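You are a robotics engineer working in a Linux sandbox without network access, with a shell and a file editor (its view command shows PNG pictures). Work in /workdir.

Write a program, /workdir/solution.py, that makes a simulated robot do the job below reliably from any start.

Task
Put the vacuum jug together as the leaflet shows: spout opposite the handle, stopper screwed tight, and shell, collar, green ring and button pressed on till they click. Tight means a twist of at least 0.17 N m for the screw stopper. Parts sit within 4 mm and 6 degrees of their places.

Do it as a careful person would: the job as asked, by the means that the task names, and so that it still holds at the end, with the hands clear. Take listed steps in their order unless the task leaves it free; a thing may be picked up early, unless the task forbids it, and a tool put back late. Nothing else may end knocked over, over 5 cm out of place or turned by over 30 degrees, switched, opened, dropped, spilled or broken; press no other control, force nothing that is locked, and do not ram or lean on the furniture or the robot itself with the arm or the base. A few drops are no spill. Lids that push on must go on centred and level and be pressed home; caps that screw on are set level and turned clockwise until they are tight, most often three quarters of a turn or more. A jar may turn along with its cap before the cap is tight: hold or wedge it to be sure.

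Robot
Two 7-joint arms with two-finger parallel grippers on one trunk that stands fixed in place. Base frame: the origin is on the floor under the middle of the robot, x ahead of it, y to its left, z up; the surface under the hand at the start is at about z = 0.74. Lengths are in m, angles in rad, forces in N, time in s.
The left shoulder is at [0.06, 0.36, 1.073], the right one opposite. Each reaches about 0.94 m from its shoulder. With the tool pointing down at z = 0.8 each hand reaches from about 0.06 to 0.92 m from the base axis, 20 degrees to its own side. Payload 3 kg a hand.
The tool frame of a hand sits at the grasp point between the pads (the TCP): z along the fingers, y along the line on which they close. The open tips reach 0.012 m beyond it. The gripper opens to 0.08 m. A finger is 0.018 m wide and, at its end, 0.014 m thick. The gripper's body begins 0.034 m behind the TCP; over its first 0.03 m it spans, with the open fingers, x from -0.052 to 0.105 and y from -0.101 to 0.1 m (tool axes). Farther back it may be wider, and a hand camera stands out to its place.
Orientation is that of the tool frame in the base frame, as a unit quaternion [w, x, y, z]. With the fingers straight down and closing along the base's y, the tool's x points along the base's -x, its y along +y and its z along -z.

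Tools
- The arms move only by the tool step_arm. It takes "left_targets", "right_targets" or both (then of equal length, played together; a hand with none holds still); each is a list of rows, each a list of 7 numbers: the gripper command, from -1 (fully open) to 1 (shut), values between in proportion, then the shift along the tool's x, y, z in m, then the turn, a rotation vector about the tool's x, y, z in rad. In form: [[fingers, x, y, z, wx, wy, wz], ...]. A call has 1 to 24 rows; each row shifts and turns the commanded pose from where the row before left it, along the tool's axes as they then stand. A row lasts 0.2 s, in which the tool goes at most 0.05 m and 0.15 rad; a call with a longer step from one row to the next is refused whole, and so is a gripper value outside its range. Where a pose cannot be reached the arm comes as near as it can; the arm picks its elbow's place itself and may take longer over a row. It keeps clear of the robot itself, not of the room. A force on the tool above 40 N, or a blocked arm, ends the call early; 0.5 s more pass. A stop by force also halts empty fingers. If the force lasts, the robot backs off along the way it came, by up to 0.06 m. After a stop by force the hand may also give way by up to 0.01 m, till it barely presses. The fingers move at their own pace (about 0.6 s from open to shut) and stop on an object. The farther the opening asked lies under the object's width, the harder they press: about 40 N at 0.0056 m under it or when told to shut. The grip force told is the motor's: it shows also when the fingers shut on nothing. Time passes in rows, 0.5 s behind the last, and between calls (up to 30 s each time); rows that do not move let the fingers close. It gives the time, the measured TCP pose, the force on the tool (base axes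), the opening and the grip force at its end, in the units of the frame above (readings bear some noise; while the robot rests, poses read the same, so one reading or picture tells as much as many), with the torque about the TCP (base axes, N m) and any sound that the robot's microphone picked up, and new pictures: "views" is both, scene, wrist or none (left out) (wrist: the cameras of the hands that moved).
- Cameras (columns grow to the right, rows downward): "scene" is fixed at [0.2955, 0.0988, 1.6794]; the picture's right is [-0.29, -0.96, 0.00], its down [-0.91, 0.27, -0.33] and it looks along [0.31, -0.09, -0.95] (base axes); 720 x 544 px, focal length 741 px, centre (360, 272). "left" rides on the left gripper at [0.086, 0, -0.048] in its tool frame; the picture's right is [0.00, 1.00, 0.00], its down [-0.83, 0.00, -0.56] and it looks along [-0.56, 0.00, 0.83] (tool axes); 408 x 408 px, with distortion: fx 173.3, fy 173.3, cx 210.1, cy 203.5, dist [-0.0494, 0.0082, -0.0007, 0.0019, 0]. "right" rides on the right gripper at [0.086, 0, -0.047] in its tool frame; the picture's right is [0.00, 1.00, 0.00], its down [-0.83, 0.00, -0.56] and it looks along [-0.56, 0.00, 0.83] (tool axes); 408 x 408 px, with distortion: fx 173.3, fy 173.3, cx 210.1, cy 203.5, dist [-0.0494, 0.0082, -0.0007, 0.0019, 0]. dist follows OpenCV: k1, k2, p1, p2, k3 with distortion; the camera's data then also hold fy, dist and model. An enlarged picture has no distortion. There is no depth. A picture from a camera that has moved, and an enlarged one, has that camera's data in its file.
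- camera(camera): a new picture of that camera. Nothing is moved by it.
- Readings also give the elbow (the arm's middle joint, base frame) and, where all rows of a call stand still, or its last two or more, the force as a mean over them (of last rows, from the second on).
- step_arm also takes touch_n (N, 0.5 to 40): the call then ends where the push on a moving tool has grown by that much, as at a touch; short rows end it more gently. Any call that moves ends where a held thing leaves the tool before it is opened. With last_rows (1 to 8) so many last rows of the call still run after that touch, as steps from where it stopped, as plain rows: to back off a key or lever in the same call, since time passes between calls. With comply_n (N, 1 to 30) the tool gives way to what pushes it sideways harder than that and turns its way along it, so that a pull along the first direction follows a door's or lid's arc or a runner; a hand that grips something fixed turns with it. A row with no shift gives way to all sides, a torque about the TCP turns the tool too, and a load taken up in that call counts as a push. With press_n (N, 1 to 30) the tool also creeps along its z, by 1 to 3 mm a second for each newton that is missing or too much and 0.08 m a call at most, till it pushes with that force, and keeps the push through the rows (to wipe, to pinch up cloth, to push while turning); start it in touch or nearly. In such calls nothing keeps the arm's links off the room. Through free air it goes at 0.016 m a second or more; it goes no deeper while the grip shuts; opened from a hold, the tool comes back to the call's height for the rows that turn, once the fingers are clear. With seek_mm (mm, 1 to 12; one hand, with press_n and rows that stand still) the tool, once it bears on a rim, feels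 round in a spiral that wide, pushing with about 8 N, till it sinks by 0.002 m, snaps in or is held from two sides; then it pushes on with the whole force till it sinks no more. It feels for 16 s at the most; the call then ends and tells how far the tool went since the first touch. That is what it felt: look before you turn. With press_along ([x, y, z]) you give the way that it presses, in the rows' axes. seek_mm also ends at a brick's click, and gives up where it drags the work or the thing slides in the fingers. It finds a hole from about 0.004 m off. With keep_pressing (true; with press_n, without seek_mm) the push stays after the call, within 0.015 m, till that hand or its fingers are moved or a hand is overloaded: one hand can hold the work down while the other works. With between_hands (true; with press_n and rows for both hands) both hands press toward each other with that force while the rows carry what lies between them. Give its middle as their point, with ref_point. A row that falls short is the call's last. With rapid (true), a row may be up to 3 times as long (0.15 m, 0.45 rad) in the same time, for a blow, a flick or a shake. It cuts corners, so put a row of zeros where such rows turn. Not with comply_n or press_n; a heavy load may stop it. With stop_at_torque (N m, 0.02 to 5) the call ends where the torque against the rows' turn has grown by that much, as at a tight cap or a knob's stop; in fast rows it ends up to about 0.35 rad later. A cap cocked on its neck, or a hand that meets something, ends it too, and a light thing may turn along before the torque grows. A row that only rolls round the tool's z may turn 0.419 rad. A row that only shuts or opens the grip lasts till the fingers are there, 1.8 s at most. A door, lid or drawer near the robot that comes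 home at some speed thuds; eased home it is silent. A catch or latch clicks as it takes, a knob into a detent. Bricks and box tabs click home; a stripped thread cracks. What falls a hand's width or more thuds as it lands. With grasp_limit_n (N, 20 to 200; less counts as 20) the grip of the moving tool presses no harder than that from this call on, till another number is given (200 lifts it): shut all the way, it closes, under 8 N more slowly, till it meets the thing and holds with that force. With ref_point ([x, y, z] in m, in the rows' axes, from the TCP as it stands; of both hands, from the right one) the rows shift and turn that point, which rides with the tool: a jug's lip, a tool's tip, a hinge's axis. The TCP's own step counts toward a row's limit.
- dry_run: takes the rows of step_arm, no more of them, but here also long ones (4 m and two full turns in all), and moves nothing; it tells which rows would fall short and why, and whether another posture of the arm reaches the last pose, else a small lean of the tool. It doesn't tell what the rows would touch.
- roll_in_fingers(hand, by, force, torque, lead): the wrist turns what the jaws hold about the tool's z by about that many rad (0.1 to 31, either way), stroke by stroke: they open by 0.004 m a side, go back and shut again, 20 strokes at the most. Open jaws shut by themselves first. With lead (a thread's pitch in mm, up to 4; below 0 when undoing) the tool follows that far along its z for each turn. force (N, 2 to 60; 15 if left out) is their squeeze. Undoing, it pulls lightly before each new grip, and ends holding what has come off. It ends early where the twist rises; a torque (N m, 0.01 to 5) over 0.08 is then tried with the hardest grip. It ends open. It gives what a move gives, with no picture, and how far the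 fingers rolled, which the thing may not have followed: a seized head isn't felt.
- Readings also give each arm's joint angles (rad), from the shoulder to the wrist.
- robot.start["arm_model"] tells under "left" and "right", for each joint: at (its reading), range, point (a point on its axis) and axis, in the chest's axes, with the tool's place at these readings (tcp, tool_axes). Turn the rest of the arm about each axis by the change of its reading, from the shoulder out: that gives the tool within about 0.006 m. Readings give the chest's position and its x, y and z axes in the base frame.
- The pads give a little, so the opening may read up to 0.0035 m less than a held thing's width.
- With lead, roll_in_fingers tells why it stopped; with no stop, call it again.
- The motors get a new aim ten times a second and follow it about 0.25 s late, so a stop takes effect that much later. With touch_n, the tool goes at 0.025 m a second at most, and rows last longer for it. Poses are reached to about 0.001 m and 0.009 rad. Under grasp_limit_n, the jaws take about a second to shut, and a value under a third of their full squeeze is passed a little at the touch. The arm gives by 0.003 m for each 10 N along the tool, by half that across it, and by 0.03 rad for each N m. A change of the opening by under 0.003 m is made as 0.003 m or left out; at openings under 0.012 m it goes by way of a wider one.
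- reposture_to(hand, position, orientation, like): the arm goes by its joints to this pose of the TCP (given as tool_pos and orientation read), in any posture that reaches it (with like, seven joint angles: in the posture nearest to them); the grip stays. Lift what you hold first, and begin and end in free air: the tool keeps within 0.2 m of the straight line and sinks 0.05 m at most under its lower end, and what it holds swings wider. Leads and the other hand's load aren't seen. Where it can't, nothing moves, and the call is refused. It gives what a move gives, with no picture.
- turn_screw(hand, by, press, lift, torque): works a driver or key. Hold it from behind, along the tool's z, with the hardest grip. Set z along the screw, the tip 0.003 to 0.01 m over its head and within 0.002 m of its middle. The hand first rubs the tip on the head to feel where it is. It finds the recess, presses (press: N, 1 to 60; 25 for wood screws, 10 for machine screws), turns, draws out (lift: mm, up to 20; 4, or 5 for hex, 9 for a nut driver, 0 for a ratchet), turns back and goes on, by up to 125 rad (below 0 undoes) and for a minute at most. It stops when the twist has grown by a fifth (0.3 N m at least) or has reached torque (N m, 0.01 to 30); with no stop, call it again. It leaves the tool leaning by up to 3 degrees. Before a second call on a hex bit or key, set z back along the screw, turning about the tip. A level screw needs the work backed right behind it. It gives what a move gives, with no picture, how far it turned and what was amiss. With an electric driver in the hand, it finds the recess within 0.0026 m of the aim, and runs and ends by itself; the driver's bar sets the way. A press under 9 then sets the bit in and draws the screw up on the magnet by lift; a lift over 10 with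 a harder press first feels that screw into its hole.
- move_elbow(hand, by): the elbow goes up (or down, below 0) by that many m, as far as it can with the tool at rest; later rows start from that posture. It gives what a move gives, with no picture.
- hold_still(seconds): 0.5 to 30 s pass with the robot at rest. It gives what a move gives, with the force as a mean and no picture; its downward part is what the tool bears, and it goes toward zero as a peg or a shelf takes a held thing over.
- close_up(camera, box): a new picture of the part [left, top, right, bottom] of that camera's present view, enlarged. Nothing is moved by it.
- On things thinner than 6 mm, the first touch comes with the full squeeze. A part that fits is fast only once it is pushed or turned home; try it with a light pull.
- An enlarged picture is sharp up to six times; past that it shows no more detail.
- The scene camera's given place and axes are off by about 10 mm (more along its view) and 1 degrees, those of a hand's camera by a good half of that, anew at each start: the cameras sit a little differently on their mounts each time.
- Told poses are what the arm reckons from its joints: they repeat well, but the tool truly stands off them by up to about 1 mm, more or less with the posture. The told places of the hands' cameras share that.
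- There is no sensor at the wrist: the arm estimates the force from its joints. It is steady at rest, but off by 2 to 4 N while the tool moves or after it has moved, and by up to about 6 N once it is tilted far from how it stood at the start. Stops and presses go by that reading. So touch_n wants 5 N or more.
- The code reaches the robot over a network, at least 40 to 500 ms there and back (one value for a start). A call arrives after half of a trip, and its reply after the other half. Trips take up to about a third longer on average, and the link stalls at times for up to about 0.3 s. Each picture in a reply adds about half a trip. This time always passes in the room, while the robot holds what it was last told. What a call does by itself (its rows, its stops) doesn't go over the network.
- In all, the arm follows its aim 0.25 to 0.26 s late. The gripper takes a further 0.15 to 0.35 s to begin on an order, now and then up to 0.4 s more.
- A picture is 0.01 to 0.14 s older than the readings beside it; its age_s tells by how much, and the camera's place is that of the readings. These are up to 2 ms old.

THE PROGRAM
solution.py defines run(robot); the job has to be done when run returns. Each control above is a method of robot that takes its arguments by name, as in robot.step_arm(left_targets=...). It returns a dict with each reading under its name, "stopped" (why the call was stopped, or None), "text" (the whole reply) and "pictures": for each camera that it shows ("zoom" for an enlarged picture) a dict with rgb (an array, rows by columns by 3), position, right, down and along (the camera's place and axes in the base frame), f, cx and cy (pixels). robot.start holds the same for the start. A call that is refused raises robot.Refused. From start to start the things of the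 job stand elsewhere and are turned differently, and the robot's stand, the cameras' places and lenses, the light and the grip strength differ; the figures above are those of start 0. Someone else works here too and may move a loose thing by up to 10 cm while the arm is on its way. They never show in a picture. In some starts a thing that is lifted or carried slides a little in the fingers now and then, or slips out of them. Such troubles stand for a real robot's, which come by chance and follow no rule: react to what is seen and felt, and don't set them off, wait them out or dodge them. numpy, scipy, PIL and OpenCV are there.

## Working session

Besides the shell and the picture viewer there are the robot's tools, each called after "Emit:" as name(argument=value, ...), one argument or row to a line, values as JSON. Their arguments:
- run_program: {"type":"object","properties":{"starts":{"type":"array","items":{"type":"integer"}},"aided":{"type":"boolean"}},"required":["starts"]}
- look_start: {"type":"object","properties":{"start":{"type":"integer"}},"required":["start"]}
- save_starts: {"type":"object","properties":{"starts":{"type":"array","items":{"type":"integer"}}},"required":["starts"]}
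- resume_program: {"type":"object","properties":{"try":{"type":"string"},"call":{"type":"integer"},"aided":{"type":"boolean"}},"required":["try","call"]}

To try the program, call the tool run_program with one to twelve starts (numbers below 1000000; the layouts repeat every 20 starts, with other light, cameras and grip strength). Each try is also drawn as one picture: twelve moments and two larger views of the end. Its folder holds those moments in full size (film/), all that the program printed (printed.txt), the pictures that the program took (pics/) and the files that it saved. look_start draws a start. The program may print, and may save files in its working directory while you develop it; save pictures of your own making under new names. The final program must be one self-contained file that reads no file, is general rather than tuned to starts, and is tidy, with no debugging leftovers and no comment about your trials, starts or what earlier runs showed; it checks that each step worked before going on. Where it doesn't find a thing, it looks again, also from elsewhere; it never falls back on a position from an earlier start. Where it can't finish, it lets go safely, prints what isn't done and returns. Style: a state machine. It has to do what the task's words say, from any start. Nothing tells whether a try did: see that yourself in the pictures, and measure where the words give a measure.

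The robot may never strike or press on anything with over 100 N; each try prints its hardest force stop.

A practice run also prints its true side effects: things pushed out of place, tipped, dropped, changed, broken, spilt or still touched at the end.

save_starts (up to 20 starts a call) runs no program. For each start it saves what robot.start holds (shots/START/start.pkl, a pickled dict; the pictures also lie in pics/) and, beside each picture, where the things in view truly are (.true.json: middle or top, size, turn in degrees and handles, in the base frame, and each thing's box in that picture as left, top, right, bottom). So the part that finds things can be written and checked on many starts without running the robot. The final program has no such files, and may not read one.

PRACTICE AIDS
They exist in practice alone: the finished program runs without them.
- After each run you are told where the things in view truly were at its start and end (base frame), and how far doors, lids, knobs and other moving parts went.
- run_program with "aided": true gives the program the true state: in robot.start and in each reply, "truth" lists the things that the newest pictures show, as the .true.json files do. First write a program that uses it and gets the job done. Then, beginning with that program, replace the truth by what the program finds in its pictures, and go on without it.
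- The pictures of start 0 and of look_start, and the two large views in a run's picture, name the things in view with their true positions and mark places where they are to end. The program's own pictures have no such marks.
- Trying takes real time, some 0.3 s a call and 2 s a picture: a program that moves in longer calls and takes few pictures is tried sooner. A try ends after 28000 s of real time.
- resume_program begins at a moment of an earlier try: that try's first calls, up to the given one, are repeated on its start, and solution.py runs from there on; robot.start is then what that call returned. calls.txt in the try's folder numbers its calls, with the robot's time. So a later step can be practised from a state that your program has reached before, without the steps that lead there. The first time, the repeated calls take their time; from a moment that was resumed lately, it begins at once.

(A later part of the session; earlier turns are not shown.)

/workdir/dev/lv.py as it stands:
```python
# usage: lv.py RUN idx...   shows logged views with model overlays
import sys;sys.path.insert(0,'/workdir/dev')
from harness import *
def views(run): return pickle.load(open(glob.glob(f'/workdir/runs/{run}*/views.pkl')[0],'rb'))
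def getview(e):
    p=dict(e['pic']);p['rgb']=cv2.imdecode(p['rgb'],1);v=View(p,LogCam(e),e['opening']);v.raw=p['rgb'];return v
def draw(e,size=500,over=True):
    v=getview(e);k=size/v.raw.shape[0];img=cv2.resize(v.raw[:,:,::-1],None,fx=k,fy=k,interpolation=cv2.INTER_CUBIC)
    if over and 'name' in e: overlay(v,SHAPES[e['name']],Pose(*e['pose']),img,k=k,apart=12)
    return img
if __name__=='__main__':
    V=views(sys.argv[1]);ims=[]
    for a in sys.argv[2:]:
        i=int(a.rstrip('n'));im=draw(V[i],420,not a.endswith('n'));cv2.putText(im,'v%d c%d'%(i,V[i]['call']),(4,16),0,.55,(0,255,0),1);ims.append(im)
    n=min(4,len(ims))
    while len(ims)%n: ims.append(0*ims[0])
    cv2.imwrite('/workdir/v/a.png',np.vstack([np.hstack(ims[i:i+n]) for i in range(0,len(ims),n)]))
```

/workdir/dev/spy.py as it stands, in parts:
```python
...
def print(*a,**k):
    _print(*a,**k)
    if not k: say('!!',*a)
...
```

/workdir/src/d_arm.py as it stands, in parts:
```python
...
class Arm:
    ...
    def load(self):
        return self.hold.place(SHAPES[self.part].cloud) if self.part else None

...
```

```bash
cd /workdir && sed -n 305,415p src/h_job.py
```

```text
        outermost = [name for name in JUG_BODIES if name in world.fitted][-1]
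        for name in [self.unchecked] * (self.unchecked in JUG_BODIES) + [outermost]:
            area = world.parts["foot"].p[:2] + [[-0.15], [0.15]]
            pose = find_part(self.views, name, taken, area, base=seat_height(name))
            if pose:
                if self.jug_lost or apart(pose.p, world.parts["foot"].p) > 0.012:
                    world.place_jug(pose.p, pose.yaw)
                self.jug_lost = False
                return
        if self.jug_lost:
            raise Trouble("the jug is not to be seen")

    def find_loose(self, name, taken):
        """Looks in the views for a loose part: where the parts usually stand, then all over the table."""
        table, pose = self.world.table, None
        if not self.upset.get(name):
            pose = find_part(self.views, name, taken, may_lie=name == "shell" or name in self.upset)
        if pose is None and table:
            taken = np.vstack([taken, *self.upset.setdefault(name, [])])
            pose = find_part(self.views, name, taken, table.outline, may_lie=True)
        if pose is None:
            self.upset[name] = []
            raise Trouble(f"the {name} is not to be seen")
        return pose

    def locate(self):
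        """Finds the leaflet, the loose parts and the free table in the survey's pictures."""
        world, views = self.world, self.views
        leaflet = find_leaflet(views)
        known = [leaflet.place(LEAFLET.cloud)]
        self.find_jug(known[0])
        for view in views:
            view.hide(leaflet.place(LEAFLET.hull))
        parts = {}
        self.upset = {**{name: [] for name, pose in world.parts.items() if pose.stance != STANDING}, **self.upset}
        for name in world.fitted + [name for name in SEARCH_ORDER if name in world.to_do and name != self.unchecked]:
            pose = world.parts[name] if name in world.fitted else self.find_loose(name, np.vstack([*known, world.fixtures]))
            parts[name] = pose
            known.append(pose.place(SHAPES[name].cloud))
            for view in views:
                view.hide(pose.place(SHAPES[name].hull))
        if world.table is None:
            world.table = TableMap(views, parts.values(), np.vstack(known))
        world.parts, world.fixtures = parts, np.vstack([known[0], world.table.foreign])
        return self.choose

    def examine(self):
        """Looks from close by how a small part that may have tipped over has come to rest."""
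        world, name = self.world, self.doubtful[0]
        shape = SHAPES[name]
        spot = upright(world.parts[name].place(shape.middle)).at_height(TABLE_Z)
        views = []
        for arm in sorted(self.arms, key=lambda arm: apart(arm.shoulder, spot.p)):
            for swing, back in EXAMINATION_STATIONS:
                yaw = bearing(spot.p - arm.shoulder) + arm.sign * swing
                tool = len(views) < 3 and vantage(arm, spot.p, yaw, world.obstacles(), back, 0.15)
                if tool:
                    self.use(arm)
                    self.travel(tool)
                    views.append(arm.look_at(shape, spot, 0.03))
        pose, quality = find_stance(views, name, spot.p) if views else (None, 0.0)
        if quality < CLEAR:
            self.upset[name].append(spot.p)
            raise Trouble(f"what was taken for the {name} is something else")
        world.parts[name] = pose
        del self.upset[name]
        return self.choose

    def seek_jug(self):
        """With a part in the hand, looks from high up for where the jug has gone."""
        arm, world = self.arm, self.world
        jug = world.parts["foot"].p
        height = max(top(name, world.parts[name])[2] for name in world.fitted) - TABLE_Z + 0.16 + SHAPES[arm.part].height
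        self.views = []
        for swing, back in ((0.9, 0.0), (0.3, 0.2), (0.0, -0.08), (-0.9, 0.1), (-1.8, 0.0)):
            yaw = bearing(jug - arm.shoulder) + arm.sign * swing + 0.3 * (self.troubles % 2)
            tool = vantage(arm, jug, yaw, world.obstacles(), back, max(height, 0.3))
            if tool:
                self.travel(arm.pose.at_height(max(arm.pose.p[2], tool.p[2])))
                self.travel(tool)
                self.views.append(arm.hide_part(arm.look_around()))
        self.find_jug(world.obstacles(*world.fitted))
        return self.carry

    # ------------------------------------------------------------ states: moving a part

    def choose(self):
        if self.unchecked:
            return self.inspect
        if not self.world.to_do or self.spent:
            return self.finish
        if self.doubtful:
            return self.examine
        self.move, self.setbacks = self.world.next_move(), 0
        return self.approach

    def approach(self):
        """Looks at the part from close by, and brings the open fingers over it."""
        world, (kind, name, arm, hold) = self.world, self.move[:4]
        self.use(arm)
        pose = world.parts[name]
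        tool = pose @ hold.inverse()
        if not self.rehearse(tool):
            return self.choose
        arm.set_fingers(pins(name, pose)[1] if kind == DRAG else approach_opening(name, pose))
        if pose.stance == LYING:
            seen = self.measure(SHAPES[name], pose, [tool.raised(0.14), tool.raised(0.07)],
                                [0.008, 0.008, 0], doubt(2 * MM, 0, 0, 0.03))
        else:
            summit = max(pose.p, top(name, pose), key=lambda point: point[2])
            seen = self.measure(CLOSE[name], pose, [self.overhead(summit, tool), tool.raised(0.045)],
```

```bash
cd /workdir && cat src/d_arm.py
```

```text
# ---------------------------------------------------------------- the arms

class Camera:
    """A hand camera: where it is told to sit on the tool, and the correction to that."""

    def __init__(self, picture, tool):
        self.fix = Pose()
        self.mount = Pose()
        self.calibrated = False
        self.lens = View(picture, self, 0.0)
        self.mount = tool.inverse() @ self.lens.told

    def frame(self, tool, points):
        """The square of the picture that shows these points, as far as it can."""
        pixels = self.lens.project(points, tool @ self.mount @ self.fix)
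        size = min(self.lens.clear.shape)
        low, high = np.clip(pixels.min(0), 0, size), np.clip(pixels.max(0), 0, size)
        side = int(np.clip((high - low).max(), size / 6, size))
        left, top = np.clip((low + high - side) / 2, 0, size - side).astype(int).tolist()
        return [left, top, left + side, top + side]


class Arm:
    """An arm with its gripper and camera.

    part is the name of what it holds, width that part's width there, and hold its pose in the tool's frame.
    barred lists the tool poses to which it has failed to come down.
    """
    WIDEST = 0.08
    UPPER_ARM, FOREARM, WRIST_OFFSET, HAND = 0.3266, 0.3928, 0.088, 0.207
    ELBOW_SET = 0.255
    ROLL_RANGE = (-3.648, 2.077)
    GIVE = 0.4 * MM
    MOST_ROWS = 24

    def __init__(self, robot, side):
        self.robot, self.side = robot, side
        self.sign = 1 if side == "left" else -1
        self.shoulder = np.array([0.06, 0.36 * self.sign, 1.073])
        self.fingers = -1.0
        self.part, self.width, self.hold = None, 0.0, Pose()
        self.bias = np.zeros(3)
        self.heard = Counter()
        self.barred = []
        self.read(robot.start)
        self.camera = Camera(robot.start["pictures"][side], self.pose)

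    def read(self, reply):
        w, x, y, z = reply[f"{self.side}_orientation"]
        self.pose = Pose(reply[f"{self.side}_tool_pos"] + self.bias, Rotation.from_quat([x, y, z, w]).as_matrix())
        self.push = reply[f"{self.side}_force"][2]
        self.twist = reply[f"{self.side}_moment"][2]
        self.opening = reply[f"{self.side}_grip_width"]
        self.gripping = self.opening > 3 * MM and reply[f"{self.side}_grip_force"] > 1
        self.joints = reply[f"{self.side}_joint angles"]
        self.elbow = np.array(reply[f"{self.side}_elbow"])
        self.stopped = reply["stopped"]
        self.leaning = "leant" in reply.get("text", "") or "blocked" in str(self.stopped)
        self.heard.update(str(reply.get("heard")).split(", "))
        self.time = reply["t"]

    @property
    def part_pose(self):
        return self.pose @ self.hold

    @property
    def load(self):
        return self.hold.place(SHAPES[self.part].cloud) if self.part else None

    @property
    def spread(self):
        """The opening that the fingers have or are on their way to."""
        return max(self.opening, (1 - self.fingers) * self.WIDEST / 2)

    @property
    def press_way(self):
        """The way (tool axes) to press straight down; the arm gives outward under the load."""
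        return (0.2 * heading(bearing(self.shoulder - self.pose.p)) - UP) @ self.pose.R

    def posture(self, tool):
        """Where the raised elbow and the wrist are for a tool pose, and the angle of the last joint."""
        root, elbow = tool.p - self.HAND * tool.axis, self.shoulder + self.UPPER_ARM * UP
        for _ in range(3):
            back = unit(elbow - root - (elbow - root) @ tool.axis * tool.axis)
            wrist = root + self.WRIST_OFFSET * back
            span = np.linalg.norm(wrist - self.shoulder)
            out = (wrist - self.shoulder) / span
            cosine = np.clip((self.UPPER_ARM ** 2 + span ** 2 - self.FOREARM ** 2) / (2 * span * self.UPPER_ARM), -1, 1)
            elbow = self.shoulder + self.UPPER_ARM * (cosine * out + np.sqrt(1 - cosine ** 2) * unit(UP - out[2] * out))
        middle = np.mean(self.ROLL_RANGE)
        return elbow, wrist, middle + wrap(self.sign * bearing(back @ tool.R) - middle)

    def reaches(self, tool, strictly=True):
        _, wrist, roll = self.posture(tool)
        spare_roll, near, far = (0.15, 0.24, 0.708) if strictly else (0.0, 0.21, 0.714)
        other = self.shoulder * [1, -1, 1]
        if strictly and any(apart(tool.p, pose.p) < 0.025 and np.linalg.norm(tool.R - pose.R) < 0.35 for pose in self.barred):
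            return False
        return (near < np.linalg.norm(wrist - self.shoulder) < far
                and min(apart(wrist, other), apart(tool.p - self.HAND * tool.axis, other)) > near + 0.01
                and self.ROLL_RANGE[0] + spare_roll < roll < self.ROLL_RANGE[1] - spare_roll)

    def can_follow(self, way):
        """Asks the robot, without moving, whether the arm gets through these poses."""
        way = [self.pose, *way[::-len(way) // self.MOST_ROWS][::-1]]
        steps = [last.inverse() @ pose for last, pose in zip(way, way[1:])]
        reply = self.robot.dry_run(**{f"{self.side}_targets": [self.row(step.p, turn_of(step.R)) for step in steps]})
        return "every row is in reach" in reply["text"]

    def roll_left(self, way):
        """How far the last joint can still turn the tool clockwise (1) or anticlockwise (-1)."""
        _, _, roll = self.posture(self.pose)
        return (roll - self.ROLL_RANGE[0] if way * self.sign > 0 else self.ROLL_RANGE[1] - roll) - 0.25

    def sweep(self, start, goal):
        """Poses from start to goal, turning the way round that the last joint allows."""
        swing = bearing(goal.p - self.shoulder) - bearing(start.p - self.shoulder)
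        likely = self.sign * (self.posture(goal)[2] - self.posture(start)[2]) + swing
        spin = likely + wrap(bearing(goal.R[:, 1]) - bearing(start.R[:, 1]) - likely)
        lean = turn_of((turn_z(spin) @ start.R).T @ goal.R)
        count = int(max(np.linalg.norm(goal.p - start.p) / 0.04, np.hypot(spin, np.linalg.norm(lean)) / 0.13)) + 1
        return [Pose(start.p + share * (goal.p - start.p), turn_z(share * spin) @ start.R @ turn(share * lean))
                for share in np.arange(1, count + 1) / count]

    def row(self, shift=(0, 0, 0), spin=(0, 0, 0)):
        return [self.fingers, *map(float, shift), *map(float, spin)]

    def rows(self, way, step):
        rows, last = [], self.pose
        for pose in way:
            shift, spin = pose.p - last.p, turn_of(last.R.T @ pose.R)
            count = int(max(np.linalg.norm(shift) / step, np.linalg.norm(spin) / 0.14)) + 1
            rows += [self.row(shift @ last.R @ turn(spin * i / count) / count, spin / count) for i in range(count)]
            last = pose
        return rows

    def play(self, rows, **options):
        self.read(self.robot.step_arm(**{f"{self.side}_targets": rows}, **options))
        if self.part and not self.gripping:
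            part, self.part = self.part, None
            raise Trouble(f"the {part} has left the fingers")

    def move(self, *way, step=0.045):
        """Goes through these poses in free air."""
        rows = self.rows(way, step) + [self.row()]
        for first in range(0, len(rows), self.MOST_ROWS):
            batch, expected = rows[first:first + self.MOST_ROWS], self.pose
            for row in batch:
                expected = expected @ Pose(row[1:4], turn(row[4:]))
            self.play(batch)
            if self.stopped or np.linalg.norm(self.pose.p - expected.p) > 0.015:
                self.barred.append(way[-1])
                raise Trouble(f"the {self.side} arm did not get where it was sent")

    def raise_elbow(self):
        """Brings the elbow, which wanders on long moves, back up. Tells whether the shoulder allowed it."""
        if np.linalg.norm(self.elbow - self.posture(self.pose)[0]) > 0.03:
            self.read(self.robot.move_elbow(hand=self.side, by=0.3))
        return np.linalg.norm(self.elbow - self.posture(self.pose)[0]) < 0.06 and abs(self.joints[2]) < 1.0

    def unwind(self):
        """Goes, by the joints and in free air, to the plain posture for the present pose."""
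        elbow, wrist, roll = self.posture(self.pose)
        swing, upper = bearing(wrist - self.shoulder), elbow - self.shoulder
        lean = np.arctan2(upper @ heading(swing), upper[2]) - self.ELBOW_SET
        like = [-self.sign * swing, lean, 0.0, self.joints[3], 0.0, self.joints[5], roll]
        x, y, z, w = Rotation.from_matrix(self.pose.R).as_quat().tolist()
        self.read(self.robot.reposture_to(hand=self.side, position=self.pose.p.tolist(), orientation=[w, x, y, z],
                                          like=[float(angle) for angle in like]))

    def settle(self, goal):
        """Corrects what a contact or the joints' friction has left of an error in the pose."""
        for _ in range(3):
            if np.linalg.norm(self.pose.p - goal.p) > 0.6 * MM:
                self.move(goal)

    def descend(self, depth, step):
        """Feels its way straight down. Tells how far short of the depth a touch has stopped it."""
        goal = self.pose.p[2] - depth
        while self.pose.p[2] > goal + MM:
            before = self.pose.p[2]
            self.play(self.rows([self.pose.at_height(goal)], step)[:self.MOST_ROWS], touch_n=6)
            if self.leaning or before - self.pose.p[2] < 1.5 * MM:
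                break
            step = min(step, 1.5 * MM) if self.stopped else step
        return self.pose.p[2] - goal

    def set_fingers(self, opening):
        self.fingers = float(np.clip(1 - 2 * opening / self.WIDEST, -1, 1))

    def grip(self, opening, **options):
        self.set_fingers(opening)
        self.play([self.row()], **options)

    def view(self, picture):
        """A picture of this arm's camera. It also tells the tool's pose more finely than the readings."""
        view = View(picture, self.camera, self.opening)
        if self.camera.calibrated:
            self.bias = self.bias + view.tool.p - self.pose.p
            self.pose = view.tool
        return view

    def look_around(self):
        return self.view(self.robot.camera(camera=self.side)["pictures"][self.side])

    def look_at(self, shape, pose, margin):
        """An enlarged picture of a shape and the margin round it."""
        points = pose.place(shape.extent)[:, None] + margin * np.vstack([np.eye(3), -np.eye(3)])
        box = self.camera.frame(self.pose, points.reshape(-1, 3))
        return self.view(self.robot.close_up(camera=self.side, box=box)["pictures"]["zoom"])

    def hide_part(self, view):
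        if self.part:
            view.hide(self.part_pose.place(SHAPES[self.part].hull))
        return view
```

```bash
cd /workdir && grep -n "c4[5-9][0-9]\|c50[0-5]" runs/067_start126/log.txt | cut -c1-260 | head -70; ls runs/067_start126
```

```text
186:choose c453 t837
187:approach c453 t837 basket right fits gap 18 lean 0.00
191:carry c465 t859
192:aim c466 t859 basket right fits gap 30 lean 0.01
194:insert c470 t866
203:release c478 t889
204:inspect c480 t896
207:recover c482 t898
208:survey c484 t906
209:locate c505 t940
211:recover c505 t940
calls.txt
film
film.png
joints.pkl
log.txt
pics
printed.txt
solution.py
state_069.pkl
state_112.pkl
state_219.pkl
state_226.pkl
state_238.pkl
state_253.pkl
state_271.pkl
state_282.pkl
state_297.pkl
state_317.pkl
state_330.pkl
state_373.pkl
state_385.pkl
state_407.pkl
state_420.pkl
state_453.pkl
state_466.pkl
views.pkl
```

```bash
cd /workdir && sed -n 186,215p runs/067_start126/log.txt | cut -c1-330; sed -n 468,486p runs/067_start126/calls.txt | cut -c1-300; cat dev/spy.py
```

```text
choose c453 t837
approach c453 t837 basket right fits gap 18 lean 0.00
   measure basket [0.9 0.6 0.5] z0.5 tilt 0.000 q 0.95 0.95 0.87 0.95 0.93 v142
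   descend 35.2 short -0.1 F1.8
   hold [-0.  -0.  -0.5] [-1.1 -6.3 -0. ] w6.8 q 0.92 v143
carry c465 t859
aim c466 t859 basket right fits gap 30 lean 0.01
   measure collar [ 2.2  1.4 -0.8] z169.2 tilt 0.000 q 0.75 0.75 0.63 0.75 0.76 v145
insert c470 t866
   hold [-0.   0.1  0. ] [-3.1  1.7  0. ] w6.8 q 0.89 v146
   hold [-0.  0. -0.] [-0.  -0.5  0. ] w6.8 q 0.90 v147
   lined [-0.1 -0.2 -0.1] [-1.8 -0.1]
      # 476 touch z251.6 F1.6 w6.8
      # 477 touch z251.5 F1.3 w6.8
   descend 75.4 short 21.0 F1.3
      # 478 ['the right tool went since the first touch: [-0.0013, -0.0012, -0.0232]', 'stopped in row 2 (right hand): it sank and bears again, or is held from two sides'] z228.4 F1.8 w6.8
   descend -2.1 short -2.1 F1.8
release c478 t889
inspect c480 t896
   measure basket None q 0.11 0.09 0.07 v148
!! inspect: the basket is not to be seen in the jug
recover c482 t898
survey c484 t906
locate c505 t940
!! locate: the jug is not to be seen
recover c505 t940
survey c507 t949
   UNWIND left [0.44 0.59 1.23] [-0.53 -0.34 -0.02  2.02 -0.    1.46 -0.05]
locate c531 t986
!! locate: the jug is not to be seen
468 864.3 s close_up
469 866.4 s step_arm
470 866.7 s close_up
471 868.8 s step_arm
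472 869.0 s close_up
473 870.8 s step_arm
474 871.1 s close_up
475 876.9 s step_arm
476 881.0 s step_arm
477 882.7 s step_arm
478 888.8 s step_arm
479 894.6 s step_arm
480 896.1 s step_arm
481 897.7 s step_arm
482 898.0 s close_up
483 899.7 s step_arm
484 906.0 s step_arm
485 911.0 s step_arm
486 911.2 s camera

# ---------------------------------------------------------------- dev spy
import pickle, time as _time, traceback
np.set_printoptions(suppress=True, precision=2, linewidth=200)
_out=open('log.txt','w')
def say(*a): print(*a,file=_out,flush=True)
def mm(v): return (np.asarray(v)*1e3).round(1)
class Spy:
    def __init__(s,robot): s.robot=robot;s.start=robot.start;s.n=0;s.Refused=robot.Refused;s.t=0;s.pic=None
    def __getattr__(s,k):
        def call(**a):
            s.n+=1;o=getattr(s.robot,k)(**a);s.t=o.get('t',s.t)
            for h in ('left','right'):
                if k!='dry_run' and (h+'_targets' in a or a.get('hand')==h): _joints.append((s.n,h,o[h+'_tool_pos'],o[h+'_orientation'],o[h+'_elbow'],o[h+'_joint angles']))
            if o.get('pictures'): s.pic=list(o['pictures'].values())[0]
            odd=[l[:230] for l in o['text'].split('\n') if not l.startswith(('left_','right_','left ','right ','chest','t:','stops so far'))]
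            if k=='move_elbow': pass
            elif k=='dry_run':
                if 'every row is in reach' not in o['text']: say('      # DRY',s.n,o['text'][:400])
            elif k not in('close_up','camera') and odd:
                h='left' if 'left_targets' in a else 'right';say('      #',s.n,'touch' if 'changed by as much' in odd[0] and len(odd)==1 else [x.replace('; the commanded pose is now the measured one','') for x in odd],'z%.1f F%.1f w%.1f'%(o[h+'_tool_pos'][2]*1e3-740,o[h+'_force'][2],o[h+'_grip_width']*1e3))
            return o
        return call
_views=[];_q=[];_joints=[]
_view=Arm.view
def view(s,picture):
    v=_view(s,picture);v.idx=len(_views)
    _views.append(dict(pic={k:(cv2.imencode('.jpg',x,[1,97,cv2.IMWRITE_JPEG_SAMPLING_FACTOR,cv2.IMWRITE_JPEG_SAMPLING_FACTOR_444])[1] if k=='rgb' else x) for k,x in picture.items()},hand=s.side,opening=s.opening,call=s.robot.n,
        fix=(s.camera.fix.p,s.camera.fix.R),mount=(s.camera.mount.p,s.camera.mount.R),held=s.part and (s.part,s.hold.p.copy(),s.hold.R)))
    return v
Arm.view=view
_look=Arm.look_at
def look_at(s,shape,pose,margin):
    v=_look(s,shape,pose,margin);_views[-1].update(name=[k for k,x in SHAPES.items() if x.outline is shape.outline][0],zone=shape.zone,pose=(pose.p,pose.R));return v
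Arm.look_at=look_at
_fit=fit
def fit(*a,**k):
    r=_fit(*a,**k);_q.append(r[1]);return r
def wrapm(cls,name,before=None,after=None):
    f=getattr(cls,name)
    def g(s,*a,**k):
        del _q[:];b=before and before(s,*a,**k);r=f(s,*a,**k)
        if after: after(s,b,r,*a,**k)
        return r
    g.__name__=name;setattr(cls,name,g)
def qs(n=4): return 'q '+' '.join('%.2f'%x for x in _q[-n:])+' v%d'%(len(_views)-1)
wrapm(Job,'measure',None,lambda s,b,r,sh,g,*a:say('   measure',_views[-1]['name'],r and '%s z%.1f tilt %.3f'%(mm(r.p-g.p),r.p[2]*1e3-740,r.tilt),qs(5)))
wrapm(Job,'measure_yaw',None,lambda s,b,r,n,g,*a:say('   yaw',n,'%.1f d%.1f'%(np.degrees(r.yaw),np.degrees(wrap(r.yaw-g.yaw))),qs(2)))
wrapm(Job,'measure_hold',lambda s:s.arm.hold,lambda s,b,r:say('   hold',mm(s.arm.hold.place(CLOSE[s.arm.part].middle)-b.place(CLOSE[s.arm.part].middle)),mm(turn_of(s.arm.hold.R@b.R.T)),'w%.1f'%(s.arm.opening*1e3),qs(3)))
wrapm(Job,'line_up',None,lambda s,b,r,g:say('   lined',mm(s.arm.part_pose.p-g.p),mm(s.arm.part_pose.axis-g.axis)[:2]))
_play=Arm.play
def play(s,rows,**o):
    _play(s,rows,**o)
    if o.get('keep_pressing'): _out.write(' %.2f/%.1f/%.0f'%(s.twist,s.pose.p[2]*1e3-740,s.push))
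Arm.play=play
wrapm(Arm,'unwind',None,lambda s,b,r:say('   UNWIND',s.side,s.pose.p,np.round(s.joints,2)))
wrapm(Job,'grip_anew',None,lambda s,b,r,g:say('   regrip w%.1f'%(s.arm.opening*1e3),mm(s.arm.pose.p-g.p)))
wrapm(Job,'push_home',lambda s,m:(s.robot.n,s.arm.pose.p[2]),lambda s,b,r,m:say('   push',s.robot.n-b[0],'dz',mm(s.arm.pose.p[2]-b[1]),s.latched-s.latched_before,'F%.1f'%s.arm.push))
_desc=Arm.descend
def descend(s,d,st):
    r=_desc(s,d,st);say('   descend',mm(d),'short',mm(r),'F%.1f'%s.push);return r
Arm.descend=descend
_cal=calibrate
def calibrate(cam,views,foot):
    r=_cal(cam,views,foot);say('   cal',mm(cam.fix.p),mm(turn_of(cam.fix.R)),mm(r[0].p),r[1],'of',len(views),qs(len(views)));return r
_fs=find_stance
def find_stance(views,name,middle):
    p,q=_fs(views,name,middle);say('   stance',name,'tilt %.2f q %.2f'%(p.tilt,q),mm(p.place(SHAPES[name].middle)),'yaw %.0f'%np.degrees(p.yaw),'v%d'%(len(_views)-1));return p,q
def pk(x): return (x.p,x.R)
def dump(s):
    w=s.world;m=s.move
    pickle.dump(dict(n=s.robot.n,parts={k:pk(p) for k,p in w.parts.items()},fitted=w.fitted,fixtures=w.fixtures,table=w.table and {k:v for k,v in w.table.__dict__.items() if k!='cells'},arm=s.arms.index(s.arm),
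      move=m and (m.name,s.arms.index(m.arm),pk(m.hold),m.target and pk(m.target),m.kind,m.gap),unchecked=s.unchecked,extra=dict(upset=s.upset,troubles=s.troubles,twists=s.twists,latched_before=s.latched_before),heard=[a.heard for a in s.arms],
      arms=[(pk(a.camera.fix),pk(a.camera.mount),a.fingers,a.bias,a.part,pk(a.hold)) for a in s.arms]),open('state_%03d.pkl'%s.robot.n,'wb'))
def enter(name):
    def f(s):
        m=s.move
        say('%s c%d t%.0f'%(name,s.robot.n,s.robot.t),*([m.name,m.arm.side,'fits' if m.kind==FIT else m.kind+str(m.target.p[:2]),'gap %d'%(m.gap*1e3),'lean %.2f'%np.arccos(np.clip(-m.hold.axis[2],-1,1))] if name in('approach','aim','set_aside') else []))
        if name in('choose','aim'): dump(s)
    return f
for _n in 'survey calibrate locate examine hand_over seek_jug choose approach drag carry set_aside aim sleeve insert press screw release inspect recover finish'.split():
    wrapm(Job,_n,enter(_n),(lambda s,b,r:say('   ',' '.join('%s%s%s'%(k[:4],mm(p.place(SHAPES[k].middle)[:2]).round().astype(int),'/'*int(p.tilt>.5)) for k,p in s.world.parts.items()))) if _n=='locate' else None)
_print=print
def print(*a,**k):
    _print(*a,**k)
    if not k: say('!!',*a)
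def run(robot):
    r=Spy(robot)
    try: Job(r).run()
    finally:
        import resource;_print('calls',r.n,'MB',resource.getrusage(0).ru_maxrss>>10);pickle.dump(_joints,open('joints.pkl','wb'));pickle.dump(_views,open('views.pkl','wb'))
```

```bash
cd /workdir && python3 - <<'E'
import pickle, numpy as np
from scipy.spatial.transform import Rotation as R
J=pickle.load(open('runs/067_start126/joints.pkl','rb'))
for j in J:
    if 466<=j[0]<=486:
        w,x,y,z=j[3]; M=R.from_quat([x,y,z,w]).as_matrix()
        print(j[0],j[1],np.round(j[2],4),'axis',np.round(M[:,2],3),'x',np.round(M[:,0],2),'elb',np.round(j[4],3),np.round(j[5],2))
E
```

```text
467 right [0.6294 0.0866 1.0704] axis [ 0.003  0.002 -1.   ] x [-0.5  -0.87 -0.  ] elb [ 0.266 -0.229  1.29 ] [ 0.48  0.6   0.27  1.24 -0.16  1.32 -0.3 ]
469 right [0.61   0.05   1.0636] axis [-0.005 -0.012 -1.   ] x [-0.5  -0.87  0.01] elb [ 0.243 -0.253  1.321] [ 0.42  0.46  0.27  1.47 -0.13  1.24 -0.33]
471 right [0.6128 0.0512 1.0459] axis [-0.006  0.003 -1.   ] x [-0.5  -0.87  0.  ] elb [ 0.248 -0.252  1.318] [ 0.42  0.48  0.28  1.49 -0.13  1.2  -0.33]
473 right [0.6125 0.0508 1.0459] axis [ 0.    -0.004 -1.   ] x [-0.49 -0.87  0.  ] elb [ 0.247 -0.252  1.318] [ 0.42  0.47  0.27  1.49 -0.14  1.2  -0.34]
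475 right [0.6133 0.051  1.0093] axis [ 0.    -0.004 -1.   ] x [-0.49 -0.87  0.  ] elb [ 0.254 -0.249  1.312] [ 0.42  0.5   0.27  1.54 -0.15  1.12 -0.33]
476 right [0.6133 0.0508 0.9916] axis [ 0.004 -0.002 -1.   ] x [-0.49 -0.87  0.  ] elb [ 0.257 -0.248  1.309] [ 0.42  0.52  0.26  1.57 -0.15  1.08 -0.33]
477 right [0.6132 0.0506 0.9915] axis [ 0.009  0.001 -1.   ] x [-0.49 -0.87 -0.  ] elb [ 0.256 -0.248  1.309] [ 0.42  0.51  0.26  1.57 -0.16  1.07 -0.32]
478 right [0.6121 0.0498 0.9684] axis [ 0.    -0.004 -1.   ] x [-0.5  -0.87  0.  ] elb [ 0.261 -0.246  1.304] [ 0.42  0.54  0.26  1.6  -0.16  1.03 -0.32]
479 right [0.6114 0.0493 0.9689] axis [-0.012 -0.023 -1.   ] x [-0.5  -0.87  0.03] elb [ 0.263 -0.244  1.301] [ 0.43  0.55  0.26  1.57 -0.17  1.06 -0.31]
480 right [0.6123 0.0497 1.0111] axis [ 0.001 -0.006 -1.   ] x [-0.5  -0.87  0.  ] elb [ 0.252 -0.25   1.313] [ 0.42  0.5   0.27  1.54 -0.15  1.12 -0.33]
481 right [0.612  0.0514 1.0131] axis [ 0.001 -0.006 -1.   ] x [-0.5  -0.87  0.  ] elb [ 0.252 -0.249  1.313] [ 0.42  0.5   0.27  1.54 -0.15  1.13 -0.33]
483 right [0.612  0.0513 1.0131] axis [ 0.001 -0.006 -1.   ] x [-0.5  -0.87  0.  ] elb [ 0.252 -0.249  1.313] [ 0.42  0.5   0.27  1.54 -0.15  1.13 -0.33]
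484 right [0.6121 0.0512 1.0111] axis [ 0.001 -0.009 -1.   ] x [-0.5  -0.87  0.01] elb [ 0.253 -0.249  1.312] [ 0.42  0.5   0.27  1.54 -0.15  1.13 -0.33]
485 right [ 0.3579 -0.2906  1.1004] axis [ 0.048  0.034 -0.998] x [-0.92 -0.39 -0.06] elb [-0.123 -0.385  1.343] [ 0.16 -0.85  0.05  2.74  0.06  1.2  -0.23]
```

```bash
cd /workdir && cat runs/067_start126/printed.txt | head -30; ls runs/067_start126/film runs/067_start126/pics | head -40; for r in runs/05[01]_start*; do grep -A3 "approach.*basket.*fits" $r/log.txt >/dev/null; awk '/^aim.*basket/{f=1} f&&/^(release|inspect)/{printf "%s ",$0} f&&/^inspect/{print "";f=0}' $r/log.txt; done; python3 dev/lv.py 067_start126 144 145 146 147 148 149
```

```text
tipped liner 90 1.25 0.12 [ 0.5  -0.1   0.86] {'centre': [0.439, -0.141, 0.782], 'yaw': -14.0, 'tilt': 91}
dumped 112 liner 1.5710000000491382
no move liner
failed ['stopper', 1.45, 0.1] StopIteration()
failed ['collar', 1.45, 0.1] TypeError('cannot unpack non-iterable NoneType object')
failed ['cushion', 1.5, 0.1] TypeError('cannot unpack non-iterable NoneType object')
failed ['ring', 1.5, 0.1] TypeError('cannot unpack non-iterable NoneType object')
inspect: the basket is not to be seen in the jug
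locate: the jug is not to be seen
locate: the jug is not to be seen
locate: the jug is not to be seen
locate: the jug is not to be seen
locate: the jug is not to be seen
locate: the jug is not to be seen
locate: the jug is not to be seen
locate: the jug is not to be seen
locate: the jug is not to be seen
locate: the jug is not to be seen
locate: the jug is not to be seen
locate: the jug is not to be seen
locate: the jug is not to be seen
locate: the jug is not to be seen
Not done: the basket is not fitted.
Not done: the stopper is not fitted.
Not done: the ring is not fitted.
Not done: the button is not fitted.
runs/067_start126/film:
00_0s.png
01_35s.png
02_89s.png
03_155s.png
04_222s.png
05_382s.png
06_497s.png
07_681s.png
08_930s.png
09_1146s.png
10_1340s.png
11_1491s.png

runs/067_start126/pics:
000_left.json
000_left.png
000_right.json
000_right.png
000_scene.json
000_scene.png
006_left.json
006_left.png
009_left.json
009_left.png
011_left.json
011_left.png
015_left.json
015_left.png
022_right.json
022_right.png
024_right.json
024_right.png
027_right.json
027_right.png
030_right.json
030_right.png
034_zoom.json
034_zoom.png
037_zoom.json
release c364 t586 inspect c366 t589 
release c382 t618 inspect c384 t621 
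release c331 t552 inspect c333 t554 
release c305 t496 inspect c307 t499 
release c350 t526 inspect c352 t528 
release c333 t617 inspect c335 t620 
release c327 t514 inspect c329 t517 
release c405 t619 inspect c407 t622 
release c384 t598 inspect c386 t601 
release c326 t468 inspect c328 t471 
release c359 t550 inspect c361 t553 
release c391 t599 inspect c393 t602 
release c326 t515 inspect c328 t518 
release c334 t559 inspect c336 t562 
```

View /workdir/v/a.png

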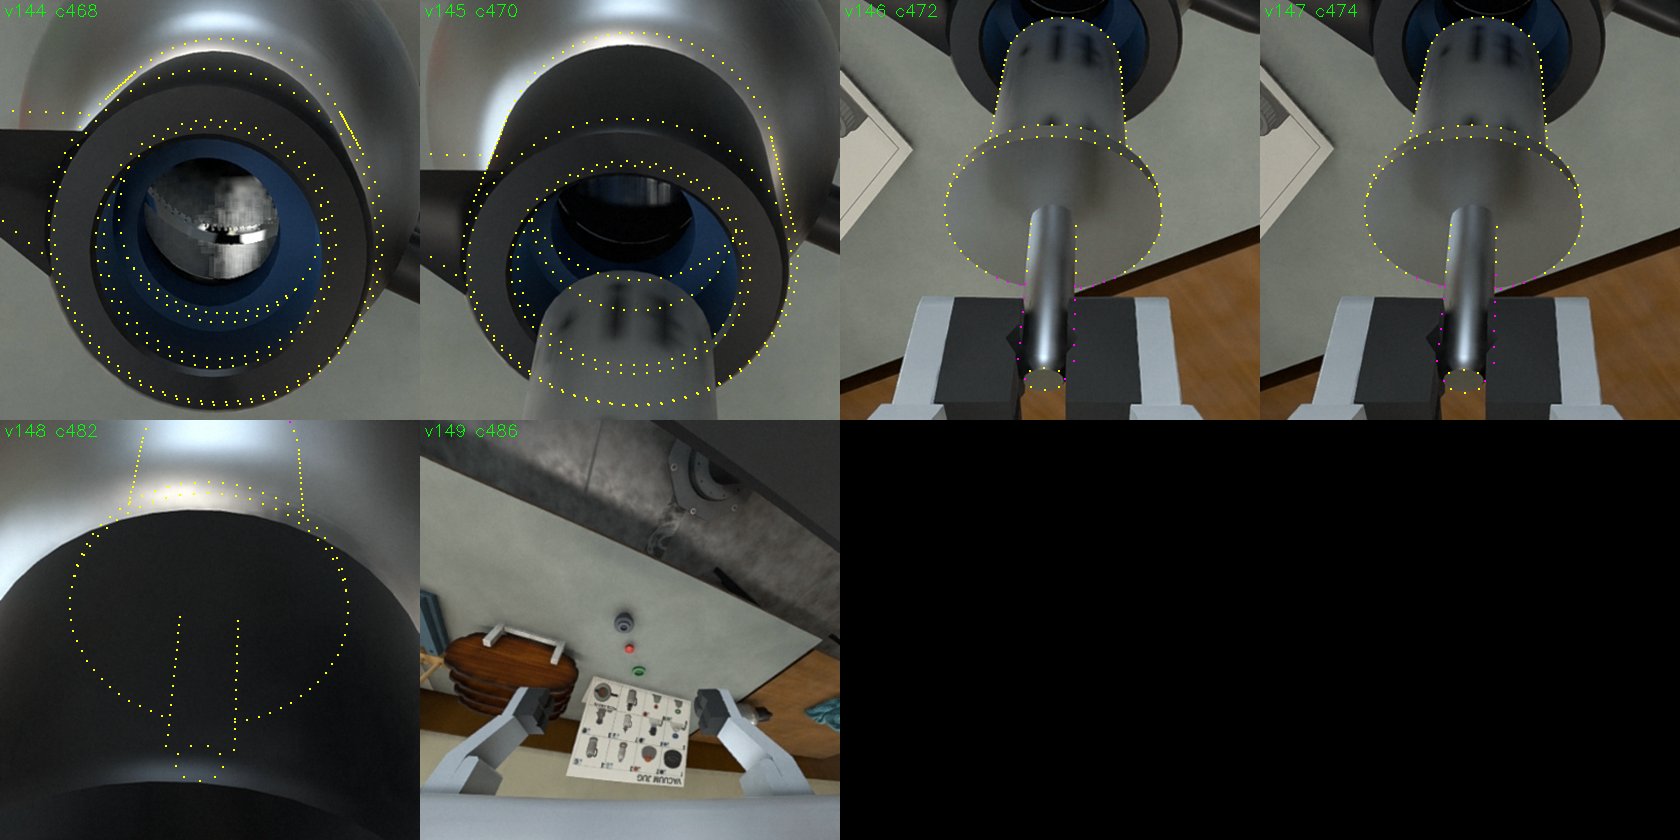

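```bash
cd /workdir && cat src/b_shapes.py; python3 - <<'E'
import pickle
V=pickle.load(open('runs/067_start126/views.pkl','rb'))
for i in range(146,154): print(i,V[i]['call'],V[i]['hand'],V[i]['opening'])
E
grep -n -A8 "def let_go" src_old/h_job.py
```

```text
# ---------------------------------------------------------------- the parts

def line(a, b, spacing):
    count = int(np.linalg.norm(b - a) / spacing)
    return a + (np.arange(count)[:, None] + 0.5) / max(count, 1) * (b - a)


def straight(a, b, spacing):
    """Points and tangents of a straight edge."""
    points = line(a, b, spacing)
    return points, np.tile(unit(b - a), (len(points), 1))


def circle(r, z, spacing):
    """Points and tangents of a level circle."""
    around = angles(max(8, int(2 * np.pi * r / spacing)))
    c, s = np.cos(around), np.sin(around)
    return np.c_[r * c, r * s, z + 0 * c], np.c_[-s, c, 0 * c]


class Shape:
    """A solid of revolution, perhaps with a handle or a spout.

    outline: the closed section, anticlockwise in (radius, height).
    rims: the circles of the outline that show as edges.
    bends: smooth circles of it, which show only against the background.
    rods: (from, to, radius) of what stands out from the side; a bare edge has radius 0.
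    """
    CELL = 0.25 * MM

    def __init__(self, outline, rims, bends=(), rods=()):
        self.outline = np.array(outline) * MM
        self.rims = np.array(rims) * MM
        self.bends = [outline.index(bend) for bend in bends]
        self.rods = [(np.array(a) * MM, np.array(b) * MM, r * MM) for a, b, r in rods]
        self.radius, self.height = self.outline.max(0)
        self.span = np.hypot(self.radius, self.height / 2)
        self.middle = self.height / 2 * UP
        solid = np.zeros((int(self.height / self.CELL) + 5, int(self.radius / self.CELL) + 4), np.uint8)
        cv2.fillPoly(solid, [np.round(self.outline / self.CELL + [0, 2]).astype(np.int32)], 1)
        self.solid = cv2.erode(solid, np.ones((3, 3), np.uint8)).astype(bool)
        self.hull = np.vstack([circle(r, z, 6 * MM)[0] for r, z in self.outline])
        skin = [point for a, b in zip(self.outline, self.outline[1:]) if b[1] >= a[1] for point in line(a, b, 12 * MM)]
        self.cloud = np.vstack([self.hull, *(circle(r, z, 7 * MM)[0] for r, z in skin),
                                *(line(a, b, 7 * MM) + r * side for a, b, r in self.rods
                                  for side in np.vstack([np.eye(3), -np.eye(3)]))])
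        self.zone, self.body = (-1.0, 1.0), True

    def round_part(self, low=-MM, high=None):
        """The same shape, of which only the round body between two heights counts."""
        part, high = copy.copy(self), high or self.height + MM
        part.zone, part.middle, part.rods = (low, high), (low + high) / 2 * UP, []
        part.hull = self.hull[(self.hull[:, 2] >= low) & (self.hull[:, 2] <= high)]
        return part

    def rods_alone(self, count=None):
        part = copy.copy(self)
        part.body, part.rods = False, self.rods[:count]
        return part

    @property
    def extent(self):
        return self.cloud if self.rods else self.hull

    def hidden(self, points, eye):
        steps = np.r_[0.6, 1.1, np.arange(1.8, 2 * self.span / MM, 1.3)] * MM
        rays = points[:, None] + unit(eye - points)[:, None] * steps[:, None]
        rows = np.clip(rays[..., 2] / self.CELL + 2.5, 0, self.solid.shape[0] - 1).astype(int)
        cols = np.hypot(rays[..., 0], rays[..., 1]) / self.CELL + 0.5
        return self.solid[rows, np.minimum(cols, self.solid.shape[1] - 1).astype(int)].any(1)

    def body_edges(self, eye, spacing):
        lines = [circle(r, z, spacing) for r, z in self.rims]
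        for i in self.bends:
            points, tangents = circle(*self.outline[i], spacing)
            out = np.cross(tangents, UP)
            front = [((dz * out - dr * UP) * (eye - points)).sum(1) > 0
                     for dr, dz in np.diff(self.outline[i - 1:i + 2], axis=0)]
            lines.append((points[front[0] != front[1]], tangents[front[0] != front[1]]))
        for (r0, z0), (r1, z1) in zip(self.outline, np.roll(self.outline, -1, 0)):
            if z1 - z0 < 4 * MM or r0 == r1 == 0:
                continue
            cosine = (r0 + (r1 - r0) / (z1 - z0) * (eye[2] - z0)) / max(np.hypot(*eye[:2]), 1e-6)
            if abs(cosine) < 0.98:
                for side in (-1, 1):
                    out = heading(bearing(eye) + side * np.arccos(cosine))
                    lines.append(straight(*[r0 * out + z0 * UP, r1 * out + z1 * UP][::side], spacing))
        return lines

    def edges(self, eye, spacing):
        """Points, tangents and edge numbers of what an eye (own frame) sees of the shape."""
        lines = self.body_edges(eye, spacing) if self.body else []
        for a, b, r in self.rods:
            out = r * unit(np.cross(b - a, eye - a))
            lines.append(straight(a + out, b + out, spacing))
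            if r:
                lines.append(straight(b - out, a - out, spacing))
        points, tangents = (np.vstack(part) for part in zip(*lines))
        numbers = np.concatenate([np.full(len(edge[0]), i) for i, edge in enumerate(lines)])
        seen = (points[:, 2] >= self.zone[0]) & (points[:, 2] <= self.zone[1])
        seen[seen] = ~self.hidden(points[seen], eye)
        return points[seen], tangents[seen], numbers[seen]


HANDLE = [(-53, 0, 128), (-81, 0, 127), (-90, 0, 118), (-93, 0, 85), (-87, 0, 47), (-77, 0, 39), (-53, 0, 36)]
SPOUT = [(27.5, -12.6, 46.8), (50.2, -4.0, 47.8), (50.2, 4.0, 47.8), (27.5, 12.6, 46.8)]

SHAPES = {
    "foot": Shape(
        [(0, 0), (52.5, 0), (52.5, 17), (48, 17), (48, 32.8), (47.1, 34), (45.7, 34), (45.7, 5),
         (25.6, 5), (25.6, 11), (23.3, 11), (22.3, 10), (22.3, 5), (0, 5)],
        [(52.5, 0), (52.5, 17), (47.1, 34), (45.7, 34), (25.6, 11), (23.3, 11), (22.3, 5)]),
    "cushion": Shape(
        [(0, 0), (20.8, 0), (21.6, 1), (21.6, 15), (20.8, 16), (0, 16)],
        [(21.6, 1), (20.8, 16)], [(21.6, 15)]),
    "liner": Shape(
        [(0, 0), (39, 0), (43, 5), (43, 111), (40, 120), (33, 131), (22, 142), (22, 164), (18, 164),
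         (18, 140), (40, 112), (40, 6), (0, 6)],
        [(43, 5), (22, 142), (22, 164), (18, 164)], [(43, 111), (40, 120), (33, 131)]),
    "shell": Shape(
        [(52.5, 0), (52.5, 126), (45, 143), (26, 154), (26, 167), (25, 168), (22.8, 168),
         (22.8, 151), (42, 140), (48.5, 125), (48.5, 0)],
        [(52.5, 0), (48.5, 0), (26, 167), (25, 168), (22.8, 168)],
        [(52.5, 126), (45, 143)], [(a, b, 7.5) for a, b in zip(HANDLE, HANDLE[1:])]),
    "seal": Shape(
        [(14.5, 0), (17.3, 0), (17.3, 6), (24.6, 6), (24.6, 13), (23.7, 14), (14.5, 14)],
        [(14.5, 0), (17.3, 0), (24.6, 6), (24.6, 13), (23.7, 14), (14.5, 14)]),
    "collar": Shape(
        [(26.6, 0), (30, 0), (30, 45.5), (28.7, 47), (21.4, 47), (20.2, 45.9), (20.2, 25), (26.6, 25)],
        [(26.6, 0), (30, 0), (28.7, 47), (21.4, 47), (20.2, 45.9), (20.2, 25)],
        [(30, 45.5)], [(a, b, 0) for a, b in zip(SPOUT, SPOUT[1:])]),
    "basket": Shape(
        [(0, 0), (11.5, 0), (14, 3), (14, 50), (19.25, 50), (19.25, 53), (4, 53), (4, 81.5), (2.8, 83), (0, 83)],
        [(14, 3), (19.25, 50), (19.25, 53), (2.8, 83)]),
    "stopper": Shape(
        [(7, 0), (18, 0), (19.2, 1.5), (19.2, 18.5), (25.2, 18.5), (25.2, 35), (24, 36), (16, 36),
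         (16, 43), (15.1, 44), (9.55, 44), (9.55, 34), (0, 34), (0, 20), (7, 20)],
        [(19.2, 1.5), (25.2, 18.5), (24, 36), (16, 36), (16, 43), (15.1, 44), (9.55, 44)]),
    "ring": Shape(
        [(16.5, 0), (23.5, 0), (23.5, 9.5), (22.1, 11), (16.5, 11)],
        [(23.5, 0), (16.5, 0), (23.5, 9.5), (22.1, 11), (16.5, 11)]),
    "button": Shape(
        [(0, 0), (8, 0), (9, 1.2), (9, 9.2), (14, 9.2), (14, 19), (8, 21), (0, 21.6)],
        [(9, 1.2), (14, 9.2), (14, 19)]),
}

# What is measured of a part from close by: while it is loose, and once it is in the jug.
CLOSE = {name: shape.round_part({"liner": 0.145, "shell": 0.155}.get(name, -MM)) for name, shape in SHAPES.items()}
FITTED = {**CLOSE, **{name: SHAPES[name].round_part(low) for name, low in
                      [("cushion", 0.008), ("seal", 0.005), ("basket", 0.052), ("stopper", 0.03), ("ring", 0.005)]}}
POINTERS = {"shell": SHAPES["shell"].rods_alone(1), "collar": SHAPES["collar"].rods_alone()}
SKIRT = SHAPES["shell"].round_part(high=0.05)
SEAL_BORE = SHAPES["seal"].round_part()
SEAL_BORE.rims = np.array([(14.5, 14), (14.5, 0)]) * MM

LEAFLET_CORNERS = [(0, -210, 0), (0, 210, 0), (134, 210, 265), (134, -210, 265)]
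LEAFLET = Shape([(0, 0), (1, 0), (1, 1), (0, 1)], [],
                rods=[(LEAFLET_CORNERS[i - 1], LEAFLET_CORNERS[i], 0) for i in range(4)])
LEAFLET.hull = np.array(LEAFLET_CORNERS + [(193, -210, 0), (193, 210, 0)]) * MM
LEAFLET.cloud = np.vstack([line(point, point + [0, 0.42, 0], 0.012) for point in line(*LEAFLET.hull[[0, 3]], 0.012)])


def top(name, pose):
    return pose.place(SHAPES[name].height * UP)


def gap_under(name, pose):
    return pose.place(SHAPES[name].hull)[:, 2].min() - TABLE_Z


def on_table(name, pose):
    return pose.raised(-gap_under(name, pose))
146 472 right 0.0068
147 474 right 0.0068
148 482 right 0.0108
149 486 right 0.0801
150 488 right 0.0801
151 490 right 0.0801
152 493 right 0.0801
153 498 left 0.0801
225:    def let_go(self):
226-        arm, name = self.arm, self.move.name
227-        arm.part = None
228-        arm.grip(STEPS[name].width + (0.007 if arm.pose.tilt > 3 else 0.018))
229-        arm.move(arm.pose @ Pose([0, 0, -0.045]), step=0.02)
230-
231-    # ------------------------------------------------------------ states: finding things
232-
233-    def survey(self):
```

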